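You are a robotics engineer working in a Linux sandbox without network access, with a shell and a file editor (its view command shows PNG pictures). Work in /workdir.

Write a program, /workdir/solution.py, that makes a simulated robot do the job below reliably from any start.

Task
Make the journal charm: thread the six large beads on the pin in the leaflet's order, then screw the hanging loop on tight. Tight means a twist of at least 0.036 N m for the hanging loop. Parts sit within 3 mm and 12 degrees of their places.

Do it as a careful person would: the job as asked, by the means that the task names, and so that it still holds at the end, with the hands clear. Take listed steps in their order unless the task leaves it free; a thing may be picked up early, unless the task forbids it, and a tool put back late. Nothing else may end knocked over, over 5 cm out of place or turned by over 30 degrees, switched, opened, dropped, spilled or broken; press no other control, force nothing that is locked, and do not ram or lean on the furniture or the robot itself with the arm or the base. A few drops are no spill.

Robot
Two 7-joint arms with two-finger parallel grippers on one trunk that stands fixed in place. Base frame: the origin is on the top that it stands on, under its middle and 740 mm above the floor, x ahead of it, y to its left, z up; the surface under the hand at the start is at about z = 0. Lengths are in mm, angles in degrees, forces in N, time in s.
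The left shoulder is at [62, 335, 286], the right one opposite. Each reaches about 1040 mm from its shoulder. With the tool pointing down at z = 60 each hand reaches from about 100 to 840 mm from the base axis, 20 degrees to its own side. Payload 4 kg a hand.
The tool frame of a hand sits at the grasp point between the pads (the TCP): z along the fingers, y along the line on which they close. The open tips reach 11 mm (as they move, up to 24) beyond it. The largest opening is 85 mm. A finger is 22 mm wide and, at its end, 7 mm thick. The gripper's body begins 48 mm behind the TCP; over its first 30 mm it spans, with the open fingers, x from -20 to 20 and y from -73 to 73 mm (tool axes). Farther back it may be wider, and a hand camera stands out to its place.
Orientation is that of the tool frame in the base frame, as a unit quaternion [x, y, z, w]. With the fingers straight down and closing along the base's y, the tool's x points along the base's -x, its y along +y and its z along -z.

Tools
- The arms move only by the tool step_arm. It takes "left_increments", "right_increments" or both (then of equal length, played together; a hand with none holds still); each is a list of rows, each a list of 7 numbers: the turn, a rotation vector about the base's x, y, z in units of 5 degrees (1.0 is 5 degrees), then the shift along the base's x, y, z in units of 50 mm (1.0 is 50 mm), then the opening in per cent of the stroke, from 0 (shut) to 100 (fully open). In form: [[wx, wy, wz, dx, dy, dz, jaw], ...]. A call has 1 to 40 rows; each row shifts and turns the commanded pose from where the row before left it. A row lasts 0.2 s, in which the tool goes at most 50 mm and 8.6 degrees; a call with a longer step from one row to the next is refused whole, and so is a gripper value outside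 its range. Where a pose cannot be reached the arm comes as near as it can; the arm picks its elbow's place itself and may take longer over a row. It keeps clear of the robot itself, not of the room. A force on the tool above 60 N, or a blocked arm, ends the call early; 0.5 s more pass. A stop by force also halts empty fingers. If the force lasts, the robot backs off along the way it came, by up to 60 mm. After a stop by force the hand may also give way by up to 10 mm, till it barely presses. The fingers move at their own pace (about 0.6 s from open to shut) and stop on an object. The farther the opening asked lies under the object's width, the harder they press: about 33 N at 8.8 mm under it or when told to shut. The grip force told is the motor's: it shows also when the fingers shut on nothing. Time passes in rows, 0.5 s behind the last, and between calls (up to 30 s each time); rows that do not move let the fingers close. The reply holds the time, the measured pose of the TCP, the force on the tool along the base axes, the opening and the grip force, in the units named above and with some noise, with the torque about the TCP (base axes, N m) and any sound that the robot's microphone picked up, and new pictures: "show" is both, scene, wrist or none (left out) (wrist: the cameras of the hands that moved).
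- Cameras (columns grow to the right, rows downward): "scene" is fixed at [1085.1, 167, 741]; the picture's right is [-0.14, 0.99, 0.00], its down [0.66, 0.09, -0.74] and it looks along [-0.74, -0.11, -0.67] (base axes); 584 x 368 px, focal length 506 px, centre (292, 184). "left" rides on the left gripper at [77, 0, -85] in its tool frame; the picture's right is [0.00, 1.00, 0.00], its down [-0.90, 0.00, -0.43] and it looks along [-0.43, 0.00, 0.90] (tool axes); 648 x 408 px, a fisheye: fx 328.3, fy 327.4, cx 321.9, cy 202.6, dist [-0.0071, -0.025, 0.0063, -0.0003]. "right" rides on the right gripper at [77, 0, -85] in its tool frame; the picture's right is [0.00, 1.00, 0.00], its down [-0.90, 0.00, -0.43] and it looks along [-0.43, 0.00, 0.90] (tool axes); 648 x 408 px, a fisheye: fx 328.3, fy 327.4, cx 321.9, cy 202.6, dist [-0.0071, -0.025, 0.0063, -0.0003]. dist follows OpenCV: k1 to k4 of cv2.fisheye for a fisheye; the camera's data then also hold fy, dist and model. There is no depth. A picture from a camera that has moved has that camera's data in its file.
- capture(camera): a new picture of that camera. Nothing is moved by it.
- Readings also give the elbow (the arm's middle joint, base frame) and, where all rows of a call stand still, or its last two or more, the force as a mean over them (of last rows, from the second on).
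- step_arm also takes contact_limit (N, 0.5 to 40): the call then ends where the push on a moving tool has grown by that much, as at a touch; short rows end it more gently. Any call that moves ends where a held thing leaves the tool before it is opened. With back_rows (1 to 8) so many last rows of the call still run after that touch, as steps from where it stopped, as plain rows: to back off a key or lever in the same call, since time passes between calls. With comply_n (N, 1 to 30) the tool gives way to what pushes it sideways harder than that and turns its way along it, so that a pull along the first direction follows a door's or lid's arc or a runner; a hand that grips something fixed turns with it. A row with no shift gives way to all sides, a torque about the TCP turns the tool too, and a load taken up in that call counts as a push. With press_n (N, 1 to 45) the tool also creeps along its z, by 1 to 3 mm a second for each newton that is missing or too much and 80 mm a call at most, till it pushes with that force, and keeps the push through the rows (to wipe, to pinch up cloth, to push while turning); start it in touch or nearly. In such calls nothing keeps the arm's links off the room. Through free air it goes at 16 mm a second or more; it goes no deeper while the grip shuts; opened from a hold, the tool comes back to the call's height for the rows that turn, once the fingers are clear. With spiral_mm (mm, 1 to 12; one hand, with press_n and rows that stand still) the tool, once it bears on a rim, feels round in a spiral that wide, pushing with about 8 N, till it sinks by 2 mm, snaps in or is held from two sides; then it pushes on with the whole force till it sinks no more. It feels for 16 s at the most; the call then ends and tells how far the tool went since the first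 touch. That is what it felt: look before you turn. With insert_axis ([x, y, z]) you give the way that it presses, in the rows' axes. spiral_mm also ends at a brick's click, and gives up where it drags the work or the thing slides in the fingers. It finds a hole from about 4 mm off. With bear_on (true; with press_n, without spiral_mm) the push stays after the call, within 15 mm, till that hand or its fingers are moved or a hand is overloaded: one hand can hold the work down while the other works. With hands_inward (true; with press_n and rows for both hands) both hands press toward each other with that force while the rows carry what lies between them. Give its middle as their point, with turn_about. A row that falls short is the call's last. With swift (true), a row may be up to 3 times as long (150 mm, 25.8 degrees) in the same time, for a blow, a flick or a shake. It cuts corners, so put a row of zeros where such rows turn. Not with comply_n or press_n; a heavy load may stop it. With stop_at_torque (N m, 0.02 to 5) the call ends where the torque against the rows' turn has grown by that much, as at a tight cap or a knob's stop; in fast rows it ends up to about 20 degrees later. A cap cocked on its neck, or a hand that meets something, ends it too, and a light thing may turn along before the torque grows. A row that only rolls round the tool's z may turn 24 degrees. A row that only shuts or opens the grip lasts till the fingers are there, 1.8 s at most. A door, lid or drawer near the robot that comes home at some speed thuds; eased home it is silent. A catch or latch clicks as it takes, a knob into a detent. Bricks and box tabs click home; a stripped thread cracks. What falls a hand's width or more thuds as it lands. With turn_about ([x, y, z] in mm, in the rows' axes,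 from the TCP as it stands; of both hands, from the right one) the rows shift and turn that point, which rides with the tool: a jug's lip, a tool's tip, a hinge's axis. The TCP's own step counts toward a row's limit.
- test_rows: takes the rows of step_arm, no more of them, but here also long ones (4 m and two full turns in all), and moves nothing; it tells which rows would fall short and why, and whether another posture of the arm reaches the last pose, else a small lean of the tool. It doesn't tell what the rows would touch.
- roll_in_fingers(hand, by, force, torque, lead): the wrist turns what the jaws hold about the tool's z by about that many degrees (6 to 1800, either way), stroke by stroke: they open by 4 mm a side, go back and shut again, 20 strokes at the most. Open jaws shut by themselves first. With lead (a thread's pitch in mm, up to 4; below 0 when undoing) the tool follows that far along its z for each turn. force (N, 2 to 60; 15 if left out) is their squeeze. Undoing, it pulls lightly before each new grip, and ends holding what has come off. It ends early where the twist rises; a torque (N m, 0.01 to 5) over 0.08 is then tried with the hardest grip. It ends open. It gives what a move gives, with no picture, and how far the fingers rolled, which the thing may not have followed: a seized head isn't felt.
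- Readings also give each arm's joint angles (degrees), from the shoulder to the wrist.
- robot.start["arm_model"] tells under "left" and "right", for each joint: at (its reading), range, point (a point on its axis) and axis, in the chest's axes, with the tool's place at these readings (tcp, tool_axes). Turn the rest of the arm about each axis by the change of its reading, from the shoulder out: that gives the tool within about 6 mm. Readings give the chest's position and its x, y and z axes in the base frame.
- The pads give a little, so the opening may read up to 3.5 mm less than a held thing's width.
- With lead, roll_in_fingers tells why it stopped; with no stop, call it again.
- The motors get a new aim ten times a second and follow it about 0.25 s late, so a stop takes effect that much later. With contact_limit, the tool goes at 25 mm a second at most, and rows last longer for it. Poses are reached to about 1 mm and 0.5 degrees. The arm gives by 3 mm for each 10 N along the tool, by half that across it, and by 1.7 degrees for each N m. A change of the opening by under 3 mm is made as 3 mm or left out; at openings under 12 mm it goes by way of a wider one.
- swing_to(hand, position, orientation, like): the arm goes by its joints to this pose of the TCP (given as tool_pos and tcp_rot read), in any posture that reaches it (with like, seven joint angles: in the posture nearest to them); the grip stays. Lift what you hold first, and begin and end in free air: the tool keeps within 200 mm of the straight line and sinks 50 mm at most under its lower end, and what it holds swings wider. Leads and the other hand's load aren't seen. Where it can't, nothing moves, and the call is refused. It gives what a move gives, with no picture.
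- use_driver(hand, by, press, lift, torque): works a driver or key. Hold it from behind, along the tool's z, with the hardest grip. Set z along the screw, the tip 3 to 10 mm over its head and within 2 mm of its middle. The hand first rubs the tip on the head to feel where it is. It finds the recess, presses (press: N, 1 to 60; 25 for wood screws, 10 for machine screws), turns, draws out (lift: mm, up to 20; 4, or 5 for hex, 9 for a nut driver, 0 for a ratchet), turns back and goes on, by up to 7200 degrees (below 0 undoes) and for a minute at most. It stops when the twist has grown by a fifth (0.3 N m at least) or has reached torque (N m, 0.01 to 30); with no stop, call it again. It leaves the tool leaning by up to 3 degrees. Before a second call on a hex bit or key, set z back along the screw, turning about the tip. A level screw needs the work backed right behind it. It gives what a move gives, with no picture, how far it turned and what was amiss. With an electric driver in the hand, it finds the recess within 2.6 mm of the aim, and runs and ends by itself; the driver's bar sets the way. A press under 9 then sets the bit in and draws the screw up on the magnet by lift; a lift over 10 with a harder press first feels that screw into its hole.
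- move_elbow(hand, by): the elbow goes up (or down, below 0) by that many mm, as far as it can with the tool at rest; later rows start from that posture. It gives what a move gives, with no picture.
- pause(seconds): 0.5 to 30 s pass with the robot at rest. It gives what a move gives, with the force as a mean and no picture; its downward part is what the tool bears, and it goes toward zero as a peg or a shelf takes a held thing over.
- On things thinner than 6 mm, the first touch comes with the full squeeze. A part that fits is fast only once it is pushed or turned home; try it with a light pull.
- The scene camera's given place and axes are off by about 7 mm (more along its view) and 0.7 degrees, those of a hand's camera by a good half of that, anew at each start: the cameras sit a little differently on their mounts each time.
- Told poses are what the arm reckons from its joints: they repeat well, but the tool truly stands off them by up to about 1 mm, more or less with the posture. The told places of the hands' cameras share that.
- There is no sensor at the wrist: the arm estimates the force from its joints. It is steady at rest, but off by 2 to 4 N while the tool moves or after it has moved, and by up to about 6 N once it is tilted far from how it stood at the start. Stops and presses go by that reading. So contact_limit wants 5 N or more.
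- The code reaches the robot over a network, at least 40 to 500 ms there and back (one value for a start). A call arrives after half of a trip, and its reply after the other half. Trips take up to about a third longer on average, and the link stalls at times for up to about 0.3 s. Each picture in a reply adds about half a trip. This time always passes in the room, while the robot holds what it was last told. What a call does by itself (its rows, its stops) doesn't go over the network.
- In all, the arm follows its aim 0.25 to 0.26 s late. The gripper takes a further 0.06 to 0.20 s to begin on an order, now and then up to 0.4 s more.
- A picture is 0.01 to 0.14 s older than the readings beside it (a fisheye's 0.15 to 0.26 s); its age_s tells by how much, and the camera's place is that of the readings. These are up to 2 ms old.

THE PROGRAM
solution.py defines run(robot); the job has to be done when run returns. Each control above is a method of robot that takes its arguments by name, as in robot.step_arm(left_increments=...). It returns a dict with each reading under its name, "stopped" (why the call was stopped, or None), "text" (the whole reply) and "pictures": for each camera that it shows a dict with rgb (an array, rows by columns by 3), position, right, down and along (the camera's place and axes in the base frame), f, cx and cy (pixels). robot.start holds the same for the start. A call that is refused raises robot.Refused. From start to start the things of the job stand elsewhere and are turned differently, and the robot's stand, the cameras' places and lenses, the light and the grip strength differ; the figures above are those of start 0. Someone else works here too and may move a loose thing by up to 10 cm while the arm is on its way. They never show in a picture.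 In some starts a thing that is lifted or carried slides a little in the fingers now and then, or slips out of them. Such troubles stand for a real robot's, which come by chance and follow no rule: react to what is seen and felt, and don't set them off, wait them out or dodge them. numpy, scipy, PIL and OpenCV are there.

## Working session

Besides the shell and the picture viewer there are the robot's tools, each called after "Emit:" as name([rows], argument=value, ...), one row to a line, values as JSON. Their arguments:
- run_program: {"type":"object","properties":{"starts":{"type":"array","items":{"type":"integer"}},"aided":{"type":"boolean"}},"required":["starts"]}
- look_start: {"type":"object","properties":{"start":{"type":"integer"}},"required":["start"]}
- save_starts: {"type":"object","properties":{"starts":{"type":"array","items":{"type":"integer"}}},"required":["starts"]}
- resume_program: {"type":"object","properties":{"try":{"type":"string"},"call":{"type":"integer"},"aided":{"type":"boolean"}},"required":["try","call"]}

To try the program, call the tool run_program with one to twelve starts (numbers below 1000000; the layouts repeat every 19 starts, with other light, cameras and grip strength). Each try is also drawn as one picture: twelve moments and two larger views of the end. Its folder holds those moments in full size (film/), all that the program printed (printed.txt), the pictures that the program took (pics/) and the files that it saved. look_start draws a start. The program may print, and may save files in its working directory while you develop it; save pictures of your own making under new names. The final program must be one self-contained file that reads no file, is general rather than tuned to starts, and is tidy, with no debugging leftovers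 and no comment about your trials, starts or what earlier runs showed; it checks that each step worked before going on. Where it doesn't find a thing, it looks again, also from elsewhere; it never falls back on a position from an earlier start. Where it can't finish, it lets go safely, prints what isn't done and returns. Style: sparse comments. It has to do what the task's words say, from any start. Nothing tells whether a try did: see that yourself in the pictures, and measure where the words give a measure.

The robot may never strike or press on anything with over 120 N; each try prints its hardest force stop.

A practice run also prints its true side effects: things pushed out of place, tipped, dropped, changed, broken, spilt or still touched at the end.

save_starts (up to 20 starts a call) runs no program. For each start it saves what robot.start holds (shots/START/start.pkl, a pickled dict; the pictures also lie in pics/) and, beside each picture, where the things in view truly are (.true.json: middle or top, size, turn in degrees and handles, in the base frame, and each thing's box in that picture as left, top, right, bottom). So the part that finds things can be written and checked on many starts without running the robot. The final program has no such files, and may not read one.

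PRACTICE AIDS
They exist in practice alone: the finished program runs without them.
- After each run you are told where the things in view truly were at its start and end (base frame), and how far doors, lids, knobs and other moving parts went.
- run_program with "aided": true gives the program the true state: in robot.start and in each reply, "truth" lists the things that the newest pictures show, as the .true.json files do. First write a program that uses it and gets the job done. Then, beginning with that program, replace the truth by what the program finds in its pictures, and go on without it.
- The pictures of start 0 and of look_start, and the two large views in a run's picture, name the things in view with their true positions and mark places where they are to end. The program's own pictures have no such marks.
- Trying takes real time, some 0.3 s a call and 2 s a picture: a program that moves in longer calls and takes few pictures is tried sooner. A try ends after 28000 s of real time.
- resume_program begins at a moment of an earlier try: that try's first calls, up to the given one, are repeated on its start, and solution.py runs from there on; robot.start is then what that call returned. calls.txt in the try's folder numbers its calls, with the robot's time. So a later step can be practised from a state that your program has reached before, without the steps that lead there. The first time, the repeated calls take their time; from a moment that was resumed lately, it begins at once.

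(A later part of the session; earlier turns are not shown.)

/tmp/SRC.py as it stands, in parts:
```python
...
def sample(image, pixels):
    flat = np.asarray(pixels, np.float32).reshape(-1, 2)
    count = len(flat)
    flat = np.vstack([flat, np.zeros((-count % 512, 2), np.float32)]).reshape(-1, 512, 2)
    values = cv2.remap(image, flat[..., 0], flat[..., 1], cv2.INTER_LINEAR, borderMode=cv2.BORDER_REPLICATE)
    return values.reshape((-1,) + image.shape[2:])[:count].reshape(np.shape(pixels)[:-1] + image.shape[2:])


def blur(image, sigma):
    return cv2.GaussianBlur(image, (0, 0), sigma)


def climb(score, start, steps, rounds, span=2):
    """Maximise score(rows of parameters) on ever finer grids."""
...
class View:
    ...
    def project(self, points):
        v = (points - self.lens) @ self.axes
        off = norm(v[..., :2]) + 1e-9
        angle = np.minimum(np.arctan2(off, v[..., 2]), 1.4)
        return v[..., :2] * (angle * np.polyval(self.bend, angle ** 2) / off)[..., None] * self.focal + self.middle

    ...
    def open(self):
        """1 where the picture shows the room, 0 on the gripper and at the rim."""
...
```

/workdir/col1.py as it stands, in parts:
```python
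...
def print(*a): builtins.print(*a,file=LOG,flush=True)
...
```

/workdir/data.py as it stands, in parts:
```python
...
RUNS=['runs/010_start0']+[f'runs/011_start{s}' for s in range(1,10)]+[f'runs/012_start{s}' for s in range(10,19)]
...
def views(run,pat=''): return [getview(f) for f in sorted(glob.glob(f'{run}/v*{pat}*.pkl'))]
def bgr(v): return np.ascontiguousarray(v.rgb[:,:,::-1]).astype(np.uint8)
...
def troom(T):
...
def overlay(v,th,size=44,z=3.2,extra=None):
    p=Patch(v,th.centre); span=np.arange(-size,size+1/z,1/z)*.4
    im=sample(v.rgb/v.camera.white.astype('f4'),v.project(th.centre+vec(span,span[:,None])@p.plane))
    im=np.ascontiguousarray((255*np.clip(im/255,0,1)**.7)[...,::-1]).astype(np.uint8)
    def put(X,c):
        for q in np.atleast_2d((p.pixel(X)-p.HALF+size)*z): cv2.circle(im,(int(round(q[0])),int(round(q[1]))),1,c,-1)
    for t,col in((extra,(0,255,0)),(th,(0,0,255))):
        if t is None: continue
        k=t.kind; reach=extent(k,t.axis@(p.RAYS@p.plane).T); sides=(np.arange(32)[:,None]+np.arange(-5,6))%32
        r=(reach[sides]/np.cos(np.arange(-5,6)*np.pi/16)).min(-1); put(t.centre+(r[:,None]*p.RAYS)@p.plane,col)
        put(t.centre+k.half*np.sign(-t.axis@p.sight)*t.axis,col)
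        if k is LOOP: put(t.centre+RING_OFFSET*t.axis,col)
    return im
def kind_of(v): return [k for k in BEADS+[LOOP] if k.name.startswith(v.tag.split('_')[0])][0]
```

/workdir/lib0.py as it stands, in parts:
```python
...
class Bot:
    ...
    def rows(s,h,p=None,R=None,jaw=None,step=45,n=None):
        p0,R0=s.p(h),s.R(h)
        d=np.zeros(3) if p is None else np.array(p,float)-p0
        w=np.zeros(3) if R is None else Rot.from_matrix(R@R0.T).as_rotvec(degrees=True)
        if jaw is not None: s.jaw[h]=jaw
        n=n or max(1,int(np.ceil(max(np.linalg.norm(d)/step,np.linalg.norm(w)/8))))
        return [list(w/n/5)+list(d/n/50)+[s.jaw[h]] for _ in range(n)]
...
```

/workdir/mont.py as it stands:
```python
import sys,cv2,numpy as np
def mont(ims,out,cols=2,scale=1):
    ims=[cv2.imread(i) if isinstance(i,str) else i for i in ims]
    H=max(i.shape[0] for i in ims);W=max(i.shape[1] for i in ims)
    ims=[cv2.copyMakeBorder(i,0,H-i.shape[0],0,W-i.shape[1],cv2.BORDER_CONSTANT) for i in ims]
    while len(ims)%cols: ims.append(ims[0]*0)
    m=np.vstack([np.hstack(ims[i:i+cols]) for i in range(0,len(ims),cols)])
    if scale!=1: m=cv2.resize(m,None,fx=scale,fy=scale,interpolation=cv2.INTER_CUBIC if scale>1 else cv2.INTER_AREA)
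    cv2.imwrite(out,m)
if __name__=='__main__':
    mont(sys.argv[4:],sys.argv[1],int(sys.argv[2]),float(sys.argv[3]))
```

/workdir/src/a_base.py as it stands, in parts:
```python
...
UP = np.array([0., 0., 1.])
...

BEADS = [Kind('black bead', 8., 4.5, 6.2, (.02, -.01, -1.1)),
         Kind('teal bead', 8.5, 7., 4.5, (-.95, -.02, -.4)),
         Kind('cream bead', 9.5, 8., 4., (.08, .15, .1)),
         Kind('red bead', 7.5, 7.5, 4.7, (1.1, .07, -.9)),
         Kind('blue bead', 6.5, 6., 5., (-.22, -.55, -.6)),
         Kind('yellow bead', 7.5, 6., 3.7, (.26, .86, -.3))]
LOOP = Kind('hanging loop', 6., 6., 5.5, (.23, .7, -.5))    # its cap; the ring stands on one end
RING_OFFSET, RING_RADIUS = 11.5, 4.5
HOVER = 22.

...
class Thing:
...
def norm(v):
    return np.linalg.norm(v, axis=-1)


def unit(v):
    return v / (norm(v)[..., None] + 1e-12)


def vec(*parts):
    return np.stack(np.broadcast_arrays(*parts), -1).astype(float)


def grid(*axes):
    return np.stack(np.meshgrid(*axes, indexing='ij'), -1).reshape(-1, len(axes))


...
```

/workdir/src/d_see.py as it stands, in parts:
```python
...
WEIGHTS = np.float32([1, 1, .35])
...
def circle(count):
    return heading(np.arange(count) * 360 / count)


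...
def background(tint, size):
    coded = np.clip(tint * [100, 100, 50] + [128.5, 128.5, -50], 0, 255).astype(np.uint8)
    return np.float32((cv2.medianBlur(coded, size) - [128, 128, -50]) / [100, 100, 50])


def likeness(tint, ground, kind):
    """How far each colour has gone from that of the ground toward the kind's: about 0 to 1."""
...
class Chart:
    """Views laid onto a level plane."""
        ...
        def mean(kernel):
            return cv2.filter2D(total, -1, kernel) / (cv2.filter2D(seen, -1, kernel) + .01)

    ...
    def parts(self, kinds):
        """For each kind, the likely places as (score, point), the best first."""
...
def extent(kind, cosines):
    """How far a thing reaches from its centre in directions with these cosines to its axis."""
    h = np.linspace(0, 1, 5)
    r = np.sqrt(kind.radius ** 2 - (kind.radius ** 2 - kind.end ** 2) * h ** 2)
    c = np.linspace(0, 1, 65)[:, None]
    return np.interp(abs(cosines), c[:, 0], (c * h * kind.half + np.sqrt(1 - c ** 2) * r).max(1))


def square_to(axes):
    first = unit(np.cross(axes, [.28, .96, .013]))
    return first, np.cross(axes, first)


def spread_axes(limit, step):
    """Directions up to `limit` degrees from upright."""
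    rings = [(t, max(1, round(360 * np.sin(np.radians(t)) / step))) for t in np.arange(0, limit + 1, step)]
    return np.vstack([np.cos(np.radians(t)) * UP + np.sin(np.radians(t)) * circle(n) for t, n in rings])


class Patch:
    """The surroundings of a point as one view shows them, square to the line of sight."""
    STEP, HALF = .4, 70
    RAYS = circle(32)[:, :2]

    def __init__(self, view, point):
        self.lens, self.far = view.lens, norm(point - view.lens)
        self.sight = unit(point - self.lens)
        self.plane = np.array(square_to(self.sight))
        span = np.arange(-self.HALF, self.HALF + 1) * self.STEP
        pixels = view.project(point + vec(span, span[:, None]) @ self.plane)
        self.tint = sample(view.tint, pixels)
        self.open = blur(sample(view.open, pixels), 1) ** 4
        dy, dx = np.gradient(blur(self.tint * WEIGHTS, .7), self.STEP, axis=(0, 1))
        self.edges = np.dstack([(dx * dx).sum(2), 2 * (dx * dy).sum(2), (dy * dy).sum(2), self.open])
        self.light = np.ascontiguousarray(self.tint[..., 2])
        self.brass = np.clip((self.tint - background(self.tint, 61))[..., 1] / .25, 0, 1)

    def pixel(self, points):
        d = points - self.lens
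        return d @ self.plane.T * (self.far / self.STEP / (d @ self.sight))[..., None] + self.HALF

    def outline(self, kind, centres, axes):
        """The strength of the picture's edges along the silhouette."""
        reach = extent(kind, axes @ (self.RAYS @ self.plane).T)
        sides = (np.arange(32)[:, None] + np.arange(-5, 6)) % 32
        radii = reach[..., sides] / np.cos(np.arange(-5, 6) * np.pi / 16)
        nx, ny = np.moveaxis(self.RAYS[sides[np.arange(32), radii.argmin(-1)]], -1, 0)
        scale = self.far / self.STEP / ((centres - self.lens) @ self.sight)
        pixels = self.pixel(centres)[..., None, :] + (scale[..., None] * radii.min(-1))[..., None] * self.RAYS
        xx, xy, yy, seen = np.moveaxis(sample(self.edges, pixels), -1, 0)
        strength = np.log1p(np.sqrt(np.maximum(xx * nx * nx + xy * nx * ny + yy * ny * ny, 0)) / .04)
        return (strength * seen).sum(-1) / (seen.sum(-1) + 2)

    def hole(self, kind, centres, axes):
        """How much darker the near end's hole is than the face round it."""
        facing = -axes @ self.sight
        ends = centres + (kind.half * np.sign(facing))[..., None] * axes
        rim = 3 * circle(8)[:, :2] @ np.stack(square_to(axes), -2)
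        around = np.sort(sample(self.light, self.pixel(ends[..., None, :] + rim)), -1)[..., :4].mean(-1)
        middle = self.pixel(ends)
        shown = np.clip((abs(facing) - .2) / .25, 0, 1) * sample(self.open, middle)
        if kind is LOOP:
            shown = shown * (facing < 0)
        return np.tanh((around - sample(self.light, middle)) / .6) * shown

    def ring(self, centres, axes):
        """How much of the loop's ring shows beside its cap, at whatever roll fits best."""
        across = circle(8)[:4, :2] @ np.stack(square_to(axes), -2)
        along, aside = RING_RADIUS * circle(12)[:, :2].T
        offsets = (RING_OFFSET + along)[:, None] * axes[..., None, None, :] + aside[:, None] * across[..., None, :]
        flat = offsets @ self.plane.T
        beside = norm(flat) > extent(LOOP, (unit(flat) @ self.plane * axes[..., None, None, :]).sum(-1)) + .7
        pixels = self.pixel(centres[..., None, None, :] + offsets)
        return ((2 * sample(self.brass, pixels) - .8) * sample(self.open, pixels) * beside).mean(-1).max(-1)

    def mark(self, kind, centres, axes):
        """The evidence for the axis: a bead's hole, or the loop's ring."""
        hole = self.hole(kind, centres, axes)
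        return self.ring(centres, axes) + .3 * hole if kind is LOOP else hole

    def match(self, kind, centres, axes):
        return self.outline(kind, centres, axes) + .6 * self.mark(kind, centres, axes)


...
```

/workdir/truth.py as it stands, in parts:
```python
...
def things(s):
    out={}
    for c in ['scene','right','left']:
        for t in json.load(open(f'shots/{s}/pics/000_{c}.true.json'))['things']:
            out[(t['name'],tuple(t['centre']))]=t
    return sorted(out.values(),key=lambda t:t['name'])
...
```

View /tmp/a.png

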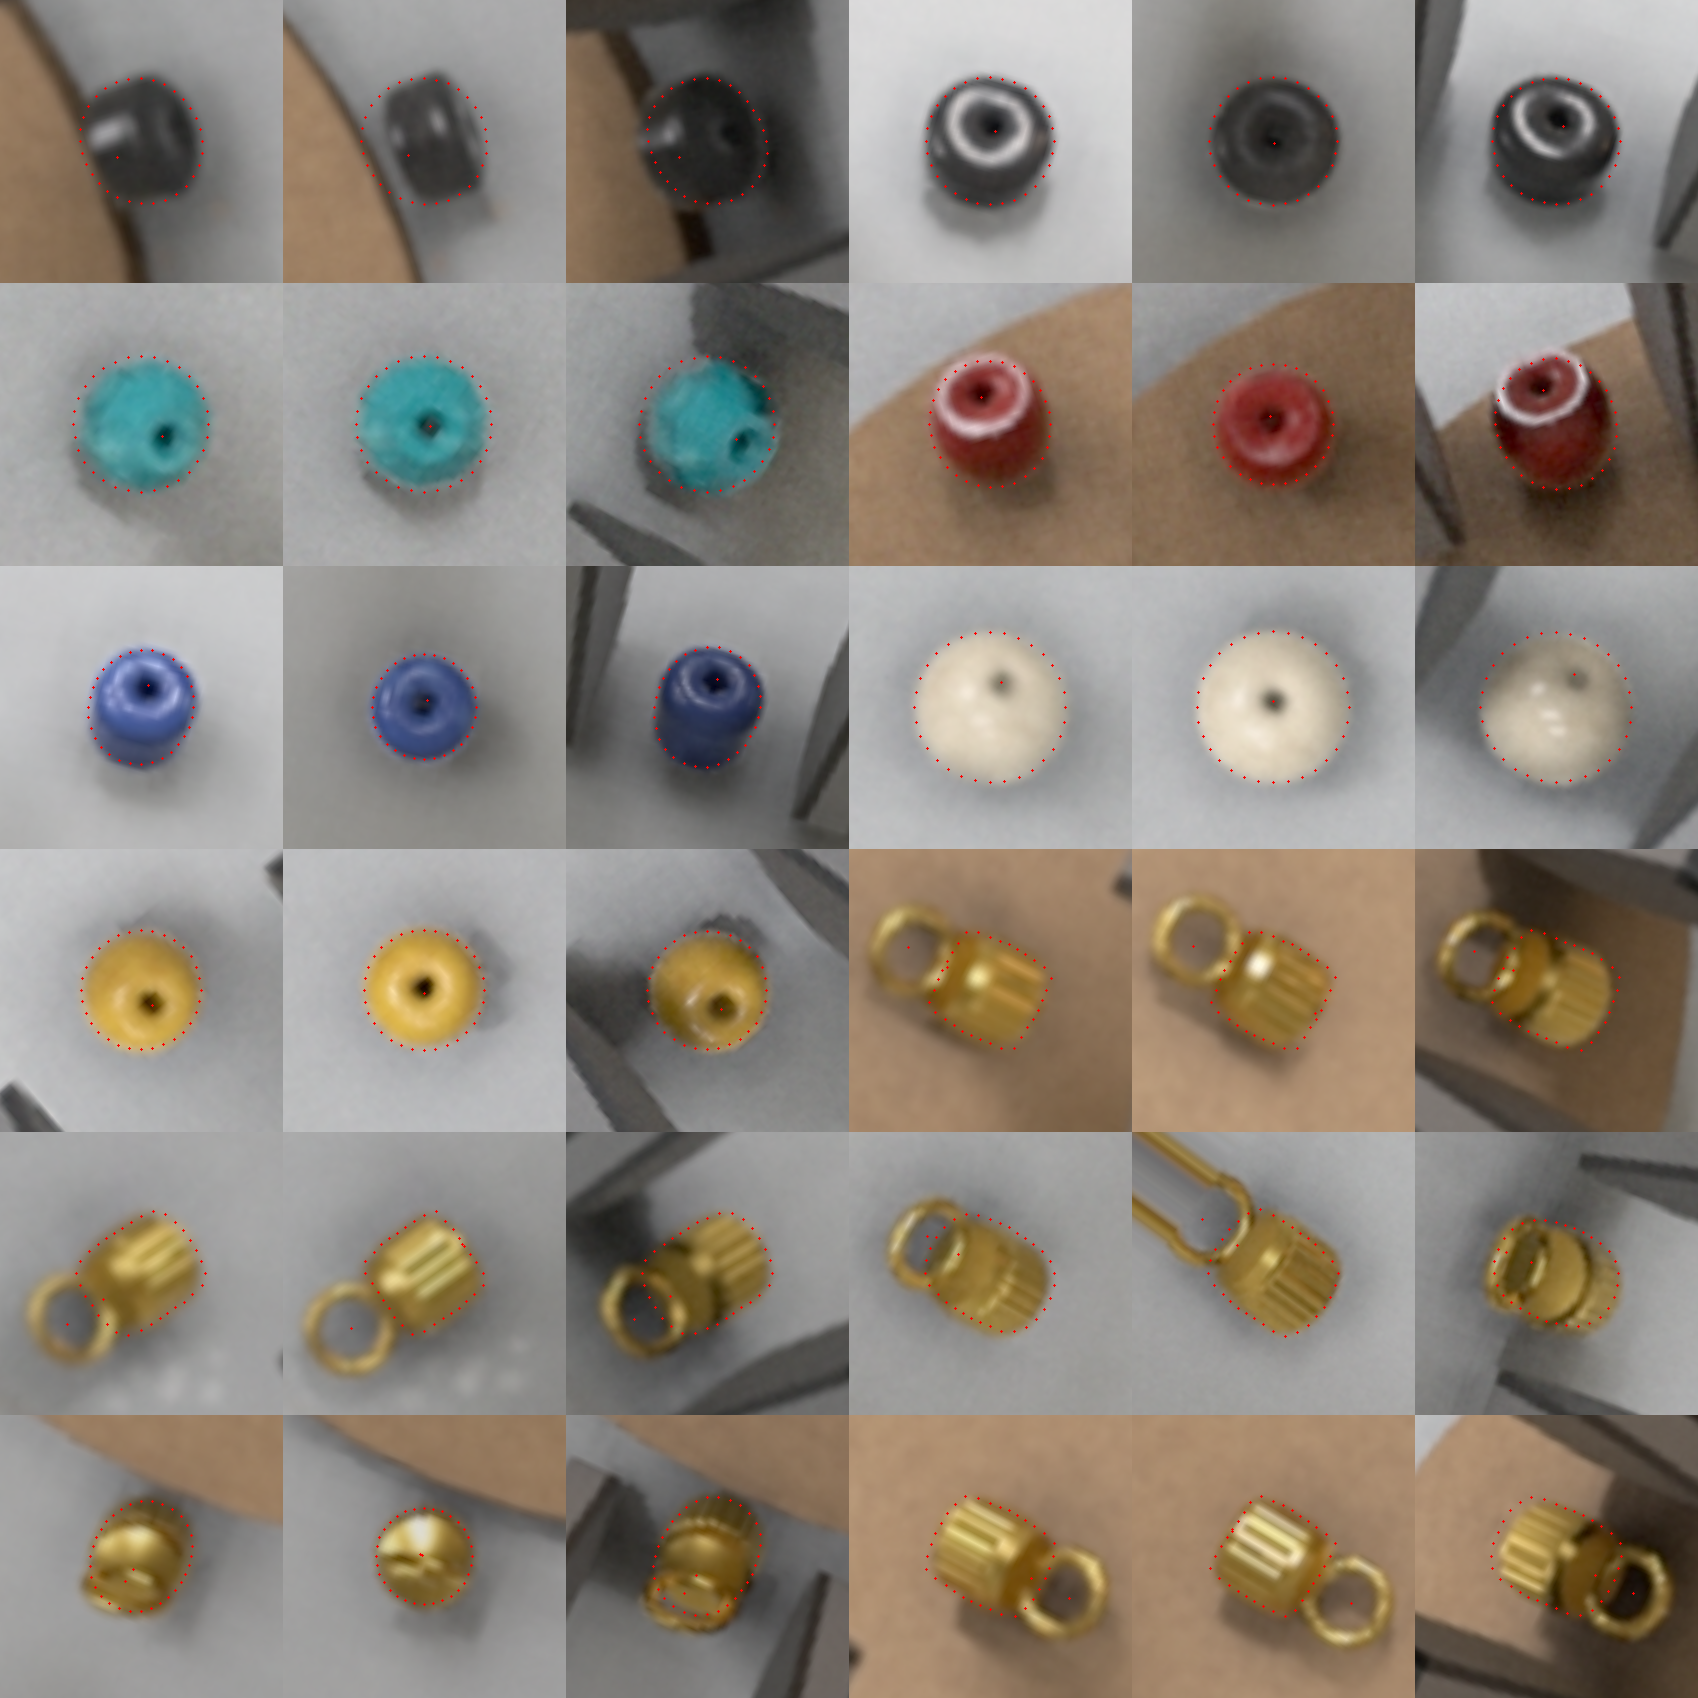

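```bash
cd /workdir && python - <<'E'
s=open('/workdir/src/d_see.py').read()
a=s.index('class Patch:')
s=s[:a]+'''class Patch:
    """A thing's surroundings as one view shows them, square to the line of sight."""
    STEP, HALF = .4, 70
    RAYS = circle(32)[:, :2]

    def __init__(self, view, kind, point):
        self.kind, self.lens, self.far = kind, view.lens, norm(point - view.lens)
        self.sight = unit(point - self.lens)
        self.plane = np.array(square_to(self.sight))
        span = np.arange(-self.HALF, self.HALF + 1) * self.STEP
        pixels = view.project(point + vec(span, span[:, None]) @ self.plane)
        tint = sample(view.tint, pixels)
        self.open = blur(sample(view.open, pixels), 1) ** 4
        dy, dx = np.gradient(blur(tint * WEIGHTS, .7), self.STEP, axis=(0, 1))
        self.edges = np.dstack([(dx * dx).sum(2), 2 * (dx * dy).sum(2), (dy * dy).sum(2), self.open])
        self.light = np.ascontiguousarray(tint[..., 2])
        ground = background(tint, 111)
        self.like = blur(np.float32(likeness(tint, ground, kind)), 1)
        self.brass = np.clip((tint - ground)[..., 1] / .25, 0, 1)

    def pixel(self, points):
        d = points - self.lens
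        return d @ self.plane.T * (self.far / self.STEP / (d @ self.sight))[..., None] + self.HALF

    def outline(self, centres, axes):
        """The strength of the edges along the silhouette, and how much more of the kind's colour lies inside."""
        reach = extent(self.kind, axes @ (self.RAYS @ self.plane).T)
        sides = (np.arange(32)[:, None] + np.arange(-5, 6)) % 32
        radii = reach[..., sides] / np.cos(np.arange(-5, 6) * np.pi / 16)
        normals = self.RAYS[sides[np.arange(32), radii.argmin(-1)]]
        scale = self.far / self.STEP / ((centres - self.lens) @ self.sight)
        pixels = self.pixel(centres)[..., None, :] + (scale[..., None] * radii.min(-1))[..., None] * self.RAYS
        (xx, xy, yy, seen), (nx, ny) = np.moveaxis(sample(self.edges, pixels), -1, 0), np.moveaxis(normals, -1, 0)
        strength = np.log1p(np.sqrt(np.maximum(xx * nx * nx + xy * nx * ny + yy * ny * ny, 0)) / .04)
        colour = sample(self.like, pixels - 3.5 * normals) - sample(self.like, pixels + 3.5 * normals)
        return [(term * seen).sum(-1) / (seen.sum(-1) + 2) for term in (strength, colour)]

    def hole(self, centres, axes):
        """How much darker the near end's hole is than the face round it."""
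        facing = -axes @ self.sight
        ends = centres + ((self.kind.half - HOLE_DEPTH) * np.sign(facing))[..., None] * axes
        rim = 3 * circle(8)[:, :2] @ np.stack(square_to(axes), -2)
        around = np.sort(sample(self.light, self.pixel(ends[..., None, :] + rim)), -1)[..., :4].mean(-1)
        middle = self.pixel(ends)
        shown = np.clip((abs(facing) - .2) / .25, 0, 1) * sample(self.open, middle)
        if self.kind is LOOP:
            shown = shown * (facing < 0)
        contrast = around - sample(self.light, middle)
        return contrast / (abs(contrast) + .35) * shown

    def ring(self, centres, axes):
        """How much of the loop's ring shows beside its cap, at whatever roll fits best."""
        across = circle(8)[:4, :2] @ np.stack(square_to(axes), -2)
        along, aside = RING_RADIUS * circle(12)[:, :2].T
        offsets = (RING_OFFSET + along)[:, None] * axes[..., None, None, :] + aside[:, None] * across[..., None, :]
        flat = offsets @ self.plane.T
        beside = norm(flat) > extent(LOOP, (unit(flat) @ self.plane * axes[..., None, None, :]).sum(-1)) + .7
        pixels = self.pixel(centres[..., None, None, :] + offsets)
        return ((2 * sample(self.brass, pixels) - .8) * sample(self.open, pixels) * beside).mean(-1).max(-1)

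    def mark(self, centres, axes):
        """The evidence for the axis: a bead's hole, or the loop's ring."""
        hole = self.hole(centres, axes)
        return self.ring(centres, axes) + .3 * hole if self.kind is LOOP else hole

    def match(self, centres, axes):
        strength, colour = self.outline(centres, axes)
        return strength + colour + .8 * self.mark(centres, axes)


def measure(views, kind, point, floor):
    """Place and axis of a thing that lies near the point, and how plainly its axis shows."""
    def match(centres, axes):
        return sum(patch.match(centres, axes) for patch in patches) / len(patches)

    def pose(rows):
        axes = unit(axis + rows[..., 3:] @ np.array(square_to(axis)))
        return rows[..., :3] + (floor + extent(kind, axes[..., 2]))[..., None] * UP, axes

    patches = [Patch(view, kind, np.r_[point[:2], floor + kind.half]) for view in views]
    axes = spread_axes(100 if kind is LOOP else 90, 10)[:, None]
    places = point * [1, 1, 0] + grid(np.arange(-4, 4.1), np.arange(-4, 4.1), [0])
    scores = match(places + (floor + extent(kind, axes[..., 2]))[..., None] * UP, axes)
    scores[0] += .05
    a, p = np.unravel_index(scores.argmax(), scores.shape)
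    axis = axes[a, 0]
    row = np.r_[places[p], 0, 0]
    for size in (1, .5):
        steps = size * np.array([.6, .6, 1. * (len(views) > 1), .1, .1])
        row, fit = climb(lambda rows: match(*pose(rows)), row, steps, 3, 1)
    centre, axis = pose(row)
    return Thing(kind, centre, axis, floor), fit, [float(patch.mark(centre, axis)) for patch in patches]
'''
open('/workdir/src/d_see.py','w').write(s)
s=open('/workdir/src/a_base.py').read()
s=s.replace("HOVER = 22.","HOLE_DEPTH = 1.     # how far below the end face a hole looks darkest\nHOVER = 22.")
open('/workdir/src/a_base.py','w').write(s)
E
sed -i 's/p=Patch(v,th.centre)/p=Patch(v,th.kind,th.centre)/' data.py
cat > tshape.py <<'E'
from data import *
import dataclasses,data
K=BEADS+[LOOP]
for k in BEADS:
    S=[]
    for i,run in enumerate(RUNS):
        for tag in('_hover','_pre'):
          V=views(run,k.name.split()[0]+tag)
          if not V: continue
          v=V[-1]; tr=troom(v.truth).things.get(k)
          if tr is None or tr.axis[2]<.99 or norm(tr.centre[:2]-v.tool[:2])>20: continue
          S.append((Patch(v,k,tr.centre),tr.centre))
    def ev(kk):
        tot=0;out=[]
        for p,c in S:
            p.kind=kk
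            x,f=climb(lambda r:p.outline(c+r@p.plane,np.broadcast_to(UP,(len(r),3)))[0],np.zeros(2),(.6,.6),4); tot+=f; out.append(c+x@p.plane)
        return tot/len(S),out
    best=max(((ev(dataclasses.replace(k,radius=k.radius+dr,end=k.end+de))[0],dr,de) for dr in(-.5,-.25,0,.25) for de in(-1,-.5,0,.5,1,1.5)))
    f,C=ev(k); offs=[]
    for (p,_),c in zip(S,C):
        p.kind=k
        x,f2=climb(lambda r:p.hole(c+r[:,:1]*UP+r[:,1:]*unit(np.cross(UP,p.sight)),np.broadcast_to(UP,(len(r),3))),np.zeros(2),(.8,.5),4); offs.append(np.r_[x,f2])
    print(k.name,len(S),round(f,3),best,np.mean(offs,0),np.std(offs,0))
E
python tshape.py; python tclose.py
```

```text
black bead 36 1.648 (np.float64(1.6878841575648398), -0.25, 0.5) [0.39 0.11 0.75] [0.49 0.25 0.05]
teal bead 36 1.937 (np.float64(2.225951303100988), -0.5, -1) [0.28 0.06 0.77] [0.54 0.26 0.04]
cream bead 38 1.279 (np.float64(1.285465220963379), 0, 1) [0.46 0.18 0.69] [0.57 0.3  0.09]
red bead 36 2.201 (np.float64(2.3647979383726616), -0.5, -0.5) [0.16 0.05 0.74] [0.6  0.33 0.06]
blue bead 36 2.034 (np.float64(2.0437936733391036), -0.25, 0) [0.   0.07 0.75] [0.46 0.27 0.07]
yellow bead 38 2.272 (np.float64(2.415490059610691), -0.5, 0) [ 0.35 -0.06  0.75] [0.36 0.33 0.08]
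2 black bead [ 0.5   0.53  0.24 -0.24  9.45  0.79  2.96  0.74  0.75  0.26] [0. 0. 1.] [-0.16  0.03  0.99]
3 black bead [-1.77  0.53  3.34 -3.33 59.01  0.72  1.98  0.12  0.3   0.25] [1.   0.05 0.  ] [-0.5  -0.32  0.81]
3 hanging loop [-1.2  -0.28  0.85 -0.85 12.35  0.78  3.48  0.87  1.16  0.77] [-0.94 -0.34  0.  ] [-0.91 -0.36 -0.21]
4 hanging loop [-1.58 -0.1  -0.17  0.17 14.14  0.54  2.97  0.85  0.91  0.57] [-0.68  0.73  0.  ] [-0.65  0.72 -0.24]
5 hanging loop [ 0.34  0.44 -0.08  0.07  9.98  0.8   3.65  0.9   1.18  0.57] [0.94 0.34 0.  ] [ 0.92  0.36 -0.17]
6 teal bead [-0.16 -1.51  2.01 -2.01  4.17  0.83  3.34  0.74  0.7   0.32] [0. 0. 1.] [-0.07 -0.02  1.  ]
7 hanging loop [ 0.95  1.07 -0.75  0.74 10.49  0.84  3.65  0.86  1.18  0.71] [0.98 0.21 0.  ] [ 0.96  0.23 -0.18]
8 blue bead [ 0.09 -0.8  -0.95  0.95 10.83  0.86  3.23  0.8   0.81  0.3 ] [0. 0. 1.] [ 0.19 -0.02  0.98]
9 hanging loop [-0.09 -0.39 -1.92  1.92 17.5   0.49  2.96  0.89  1.    0.53] [ 0.68 -0.73  0.  ] [ 0.63 -0.71 -0.3 ]
11 hanging loop [-0.73  0.23  2.85 -2.1   2.89  0.88  3.29  0.7   0.4   0.65] [-0.56  0.83  0.  ] [-0.53  0.85 -0.04]
12 teal bead [-0.81 -0.42  2.11 -2.11  1.43  0.84  3.21  0.75  0.77  0.26] [0. 0. 1.] [ 0.02 -0.01  1.  ]
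13 red bead [-0.51 -0.45  2.62 -2.62  1.01  0.58  3.03  0.73  0.7   0.27] [0. 0. 1.] [-0.02 -0.01  1.  ]
13 hanging loop [-0.22  0.25  1.66 -1.66 10.11  0.88  3.66  0.87  1.    0.67] [-0.92  0.39  0.  ] [-0.91  0.38 -0.18]
15 cream bead [ 0.19  1.   -2.38  2.38  1.01  0.85  2.45  0.62  0.77  0.25] [0. 0. 1.] [-0.01  0.02  1.  ]
18 hanging loop [ 0.06 -0.09 -0.9   0.9  10.74  0.85  3.63  0.9   1.09  0.51] [ 0.98 -0.19  0.  ] [ 0.96 -0.19 -0.19]
black bead 20
  mean [ 0.27  0.27  0.14 -0.14  8.95  0.78  2.82  0.71  0.71  0.29] 
  std  [ 0.72  0.65  0.91  0.91 11.58  0.08  0.23  0.15  0.1   0.05] 
  min  [-1.77 -0.89 -0.98 -3.33  3.58  0.63  1.98  0.12  0.3   0.24] 
  max  [ 1.51  1.64  3.34  0.98 59.01  0.87  3.06  0.82  0.79  0.41]
teal bead 18
  mean [ 0.2  -0.03  0.99 -0.99  1.88  0.81  3.3   0.76  0.7   0.27] 
  std  [0.55 0.6  0.74 0.74 1.04 0.05 0.2  0.03 0.06 0.02] 
  min  [-0.81 -1.51 -0.39 -2.11  0.72  0.65  2.73  0.7   0.55  0.25] 
  max  [1.29 1.03 2.11 0.39 4.17 0.86 3.7  0.81 0.78 0.32]
cream bead 20
  mean [ 0.84  0.18 -0.87  0.87  2.03  0.81  2.54  0.71  0.76  0.27] 
  std  [0.45 0.63 0.62 0.61 0.95 0.06 0.15 0.07 0.03 0.02] 
  min  [-0.23 -1.08 -2.38 -0.37  0.72  0.69  2.32  0.61  0.69  0.23] 
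  max  [1.52 1.54 0.37 2.38 4.04 0.91 2.97 0.83 0.82 0.32]
red bead 20
  mean [ 0.11 -0.18  0.49 -0.49  3.35  0.82  3.44  0.7   0.67  0.28] 
  std  [0.56 0.37 0.99 0.99 2.09 0.08 0.21 0.07 0.06 0.03] 
  min  [-0.85 -0.79 -1.34 -2.62  0.72  0.58  3.03  0.48  0.54  0.23] 
  max  [1.48 0.5  2.62 1.34 7.96 0.92 3.74 0.8  0.73 0.35]
blue bead 19
  mean [ 0.24  0.1  -0.51  0.51  3.25  0.87  3.46  0.75  0.74  0.28] 
  std  [0.66 0.55 0.41 0.41 2.33 0.02 0.16 0.06 0.04 0.03] 
  min  [-0.91 -0.88 -1.64 -0.07  0.    0.82  3.23  0.64  0.66  0.21] 
  max  [ 1.31  1.09  0.07  1.64 10.83  0.92  3.93  0.85  0.83  0.32]
yellow bead 19
  mean [ 0.47  0.21  0.28 -0.27  3.67  0.88  3.69  0.78  0.78  0.28] 
  std  [0.5  0.55 0.71 0.72 2.46 0.03 0.12 0.05 0.03 0.03] 
  min  [-0.43 -0.66 -1.62 -1.45  0.    0.77  3.35  0.69  0.69  0.23] 
  max  [1.4  1.75 1.45 1.63 7.83 0.91 3.84 0.83 0.84 0.33]
hanging loop 19
  mean [-0.07  0.02  0.17 -0.16  8.42  0.78  3.4   0.82  0.93  0.61] 
  std  [0.75 0.43 1.13 1.03 3.75 0.11 0.25 0.17 0.3  0.07] 
  min  [-1.58 -0.82 -1.92 -2.1   0.79  0.49  2.96  0.16  0.    0.51] 
  max  [ 1.05  1.07  2.85  1.92 17.5   0.9   3.69  0.96  1.18  0.77]
```

```bash
cd /workdir && sed -i 's/HOLE_DEPTH = 1\. /HOLE_DEPTH = .7 /; s/8.5, 7., 4.5/8.4, 7., 3.7/; s/8., 4.5, 6.2/8., 4.5, 6.6/; s/9.5, 8., 4.,/9.5, 8., 4.8,/' src/a_base.py && sed -i 's/reach = extent(self.kind, axes @ (self.RAYS @ self.plane).T)/reach = extent(self.kind, axes @ (self.RAYS @ self.plane).T) - .3/' src/d_see.py && cat > v7.py <<'E'
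from data import *
V=[views(RUNS[3],'black'+t)[-1] for t in('_wide','_hover','_side','_pre')]; k=kind_of(V[0]); tr=troom(V[1].truth).things[k]
print(tr, V[1].truth['large black bead'], troom(V[1].truth).coasters)
r=troom(V[1].truth); P=Chart(V[1:3],r,tr.centre,50,1,tr.floor+k.half).parts([k])[k]; print(P)
th,fit,mk=measure(V[1:3],k,P[0][1],tr.floor)
ims=[overlay(v,th,extra=tr) for v in V]
for v in V:
    p=Patch(v,k,tr.centre); print([(np.array(p.outline(t.centre,t.axis)),p.hole(t.centre,t.axis)) for t in(tr,th)])
    ims.append(cv2.resize(np.dstack([np.clip(p.like*255,0,255)]*3).astype(np.uint8),None,fx=2,fy=2))
mont(ims,'/tmp/a.png',4)
E
python v7.py
```

```text
Thing(kind=Kind(name='black bead', radius=8.0, half=4.5, end=6.6, tint=(0.02, -0.01, -1.1)), centre=array([443., 162.,   8.]), axis=array([1.  , 0.05, 0.  ]), floor=0.0) {'name': 'large black bead', 'centre': [443.0, 162.0, 8.0], 'size': [16.0, 16.0, 9.0], 'yaw': 93.0, 'tilt': 90, 'foot_top_z': [-3.0, 19.0]} [array([348., 145.]), array([665.,  45.])]
[(np.float32(0.71510404), array([442. , 161. ,   4.5])), (np.float32(0.22666156), array([493. , 180. ,   4.5]))]
[(array([1.15, 0.57]), np.float64(0.0)), (array([1.02, 0.43]), np.float64(0.2676670253276825))]
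[(array([1.4 , 0.53]), np.float64(-0.42937642335891724)), (array([1.41, 0.54]), np.float64(0.11574583500623703))]
[(array([1.23, 0.56]), np.float64(-0.002070642183368616)), (array([1.22, 0.5 ]), np.float64(0.2848818004131317))]
[(array([1.3 , 0.42]), np.float64(0.17586179077625275)), (array([1.14, 0.39]), np.float64(-0.012998705467772516))]
```

View /tmp/a.png

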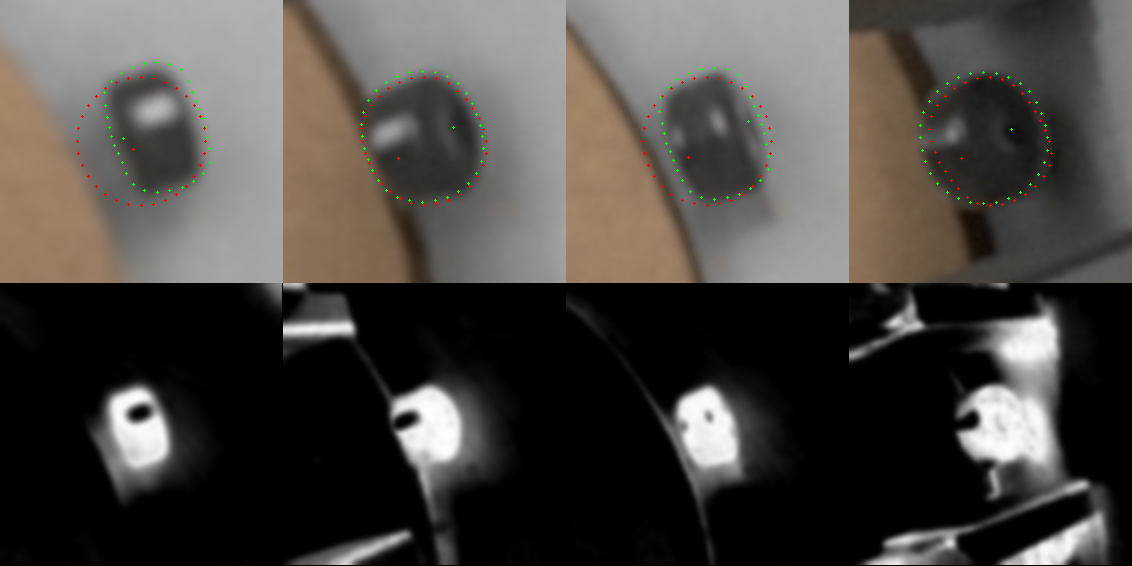

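```bash
cd /workdir && cat > v8.py <<'E'
from data import *
ims=[]
for i,name in((0,'black'),(3,'black'),(5,'blue'),(6,'yellow'),(9,'yellow'),(0,'hanging'),(1,'hanging'),(2,'hanging'),(4,'hanging'),(5,'hanging'),(6,'hanging'),(11,'hanging'),(13,'hanging'),(14,'hanging')):
    for v in views(RUNS[i],name+'_pin')[-2:]+views(RUNS[i],name+'_above')[-1:]:
        pin=troom(v.truth).pin; c=v.project(np.r_[pin,122]).astype(int); im=cv2.copyMakeBorder(bgr(v),100,100,100,100,0)
        im=cv2.resize(im[c[1]+100-65:c[1]+100+65,c[0]+100-55:c[0]+100+55],None,fx=2.6,fy=2.6,interpolation=cv2.INTER_CUBIC)
        cv2.putText(im,'%d %.0f'%(i,np.degrees(np.arctan2(v.tool_axes[2,0],-v.tool_axes[2,2]))),(3,15),0,.5,(0,0,255)); ims.append(im)
mont(ims,'/tmp/a.png',9,.75)
E
python v8.py
```

```text
(no output)
```

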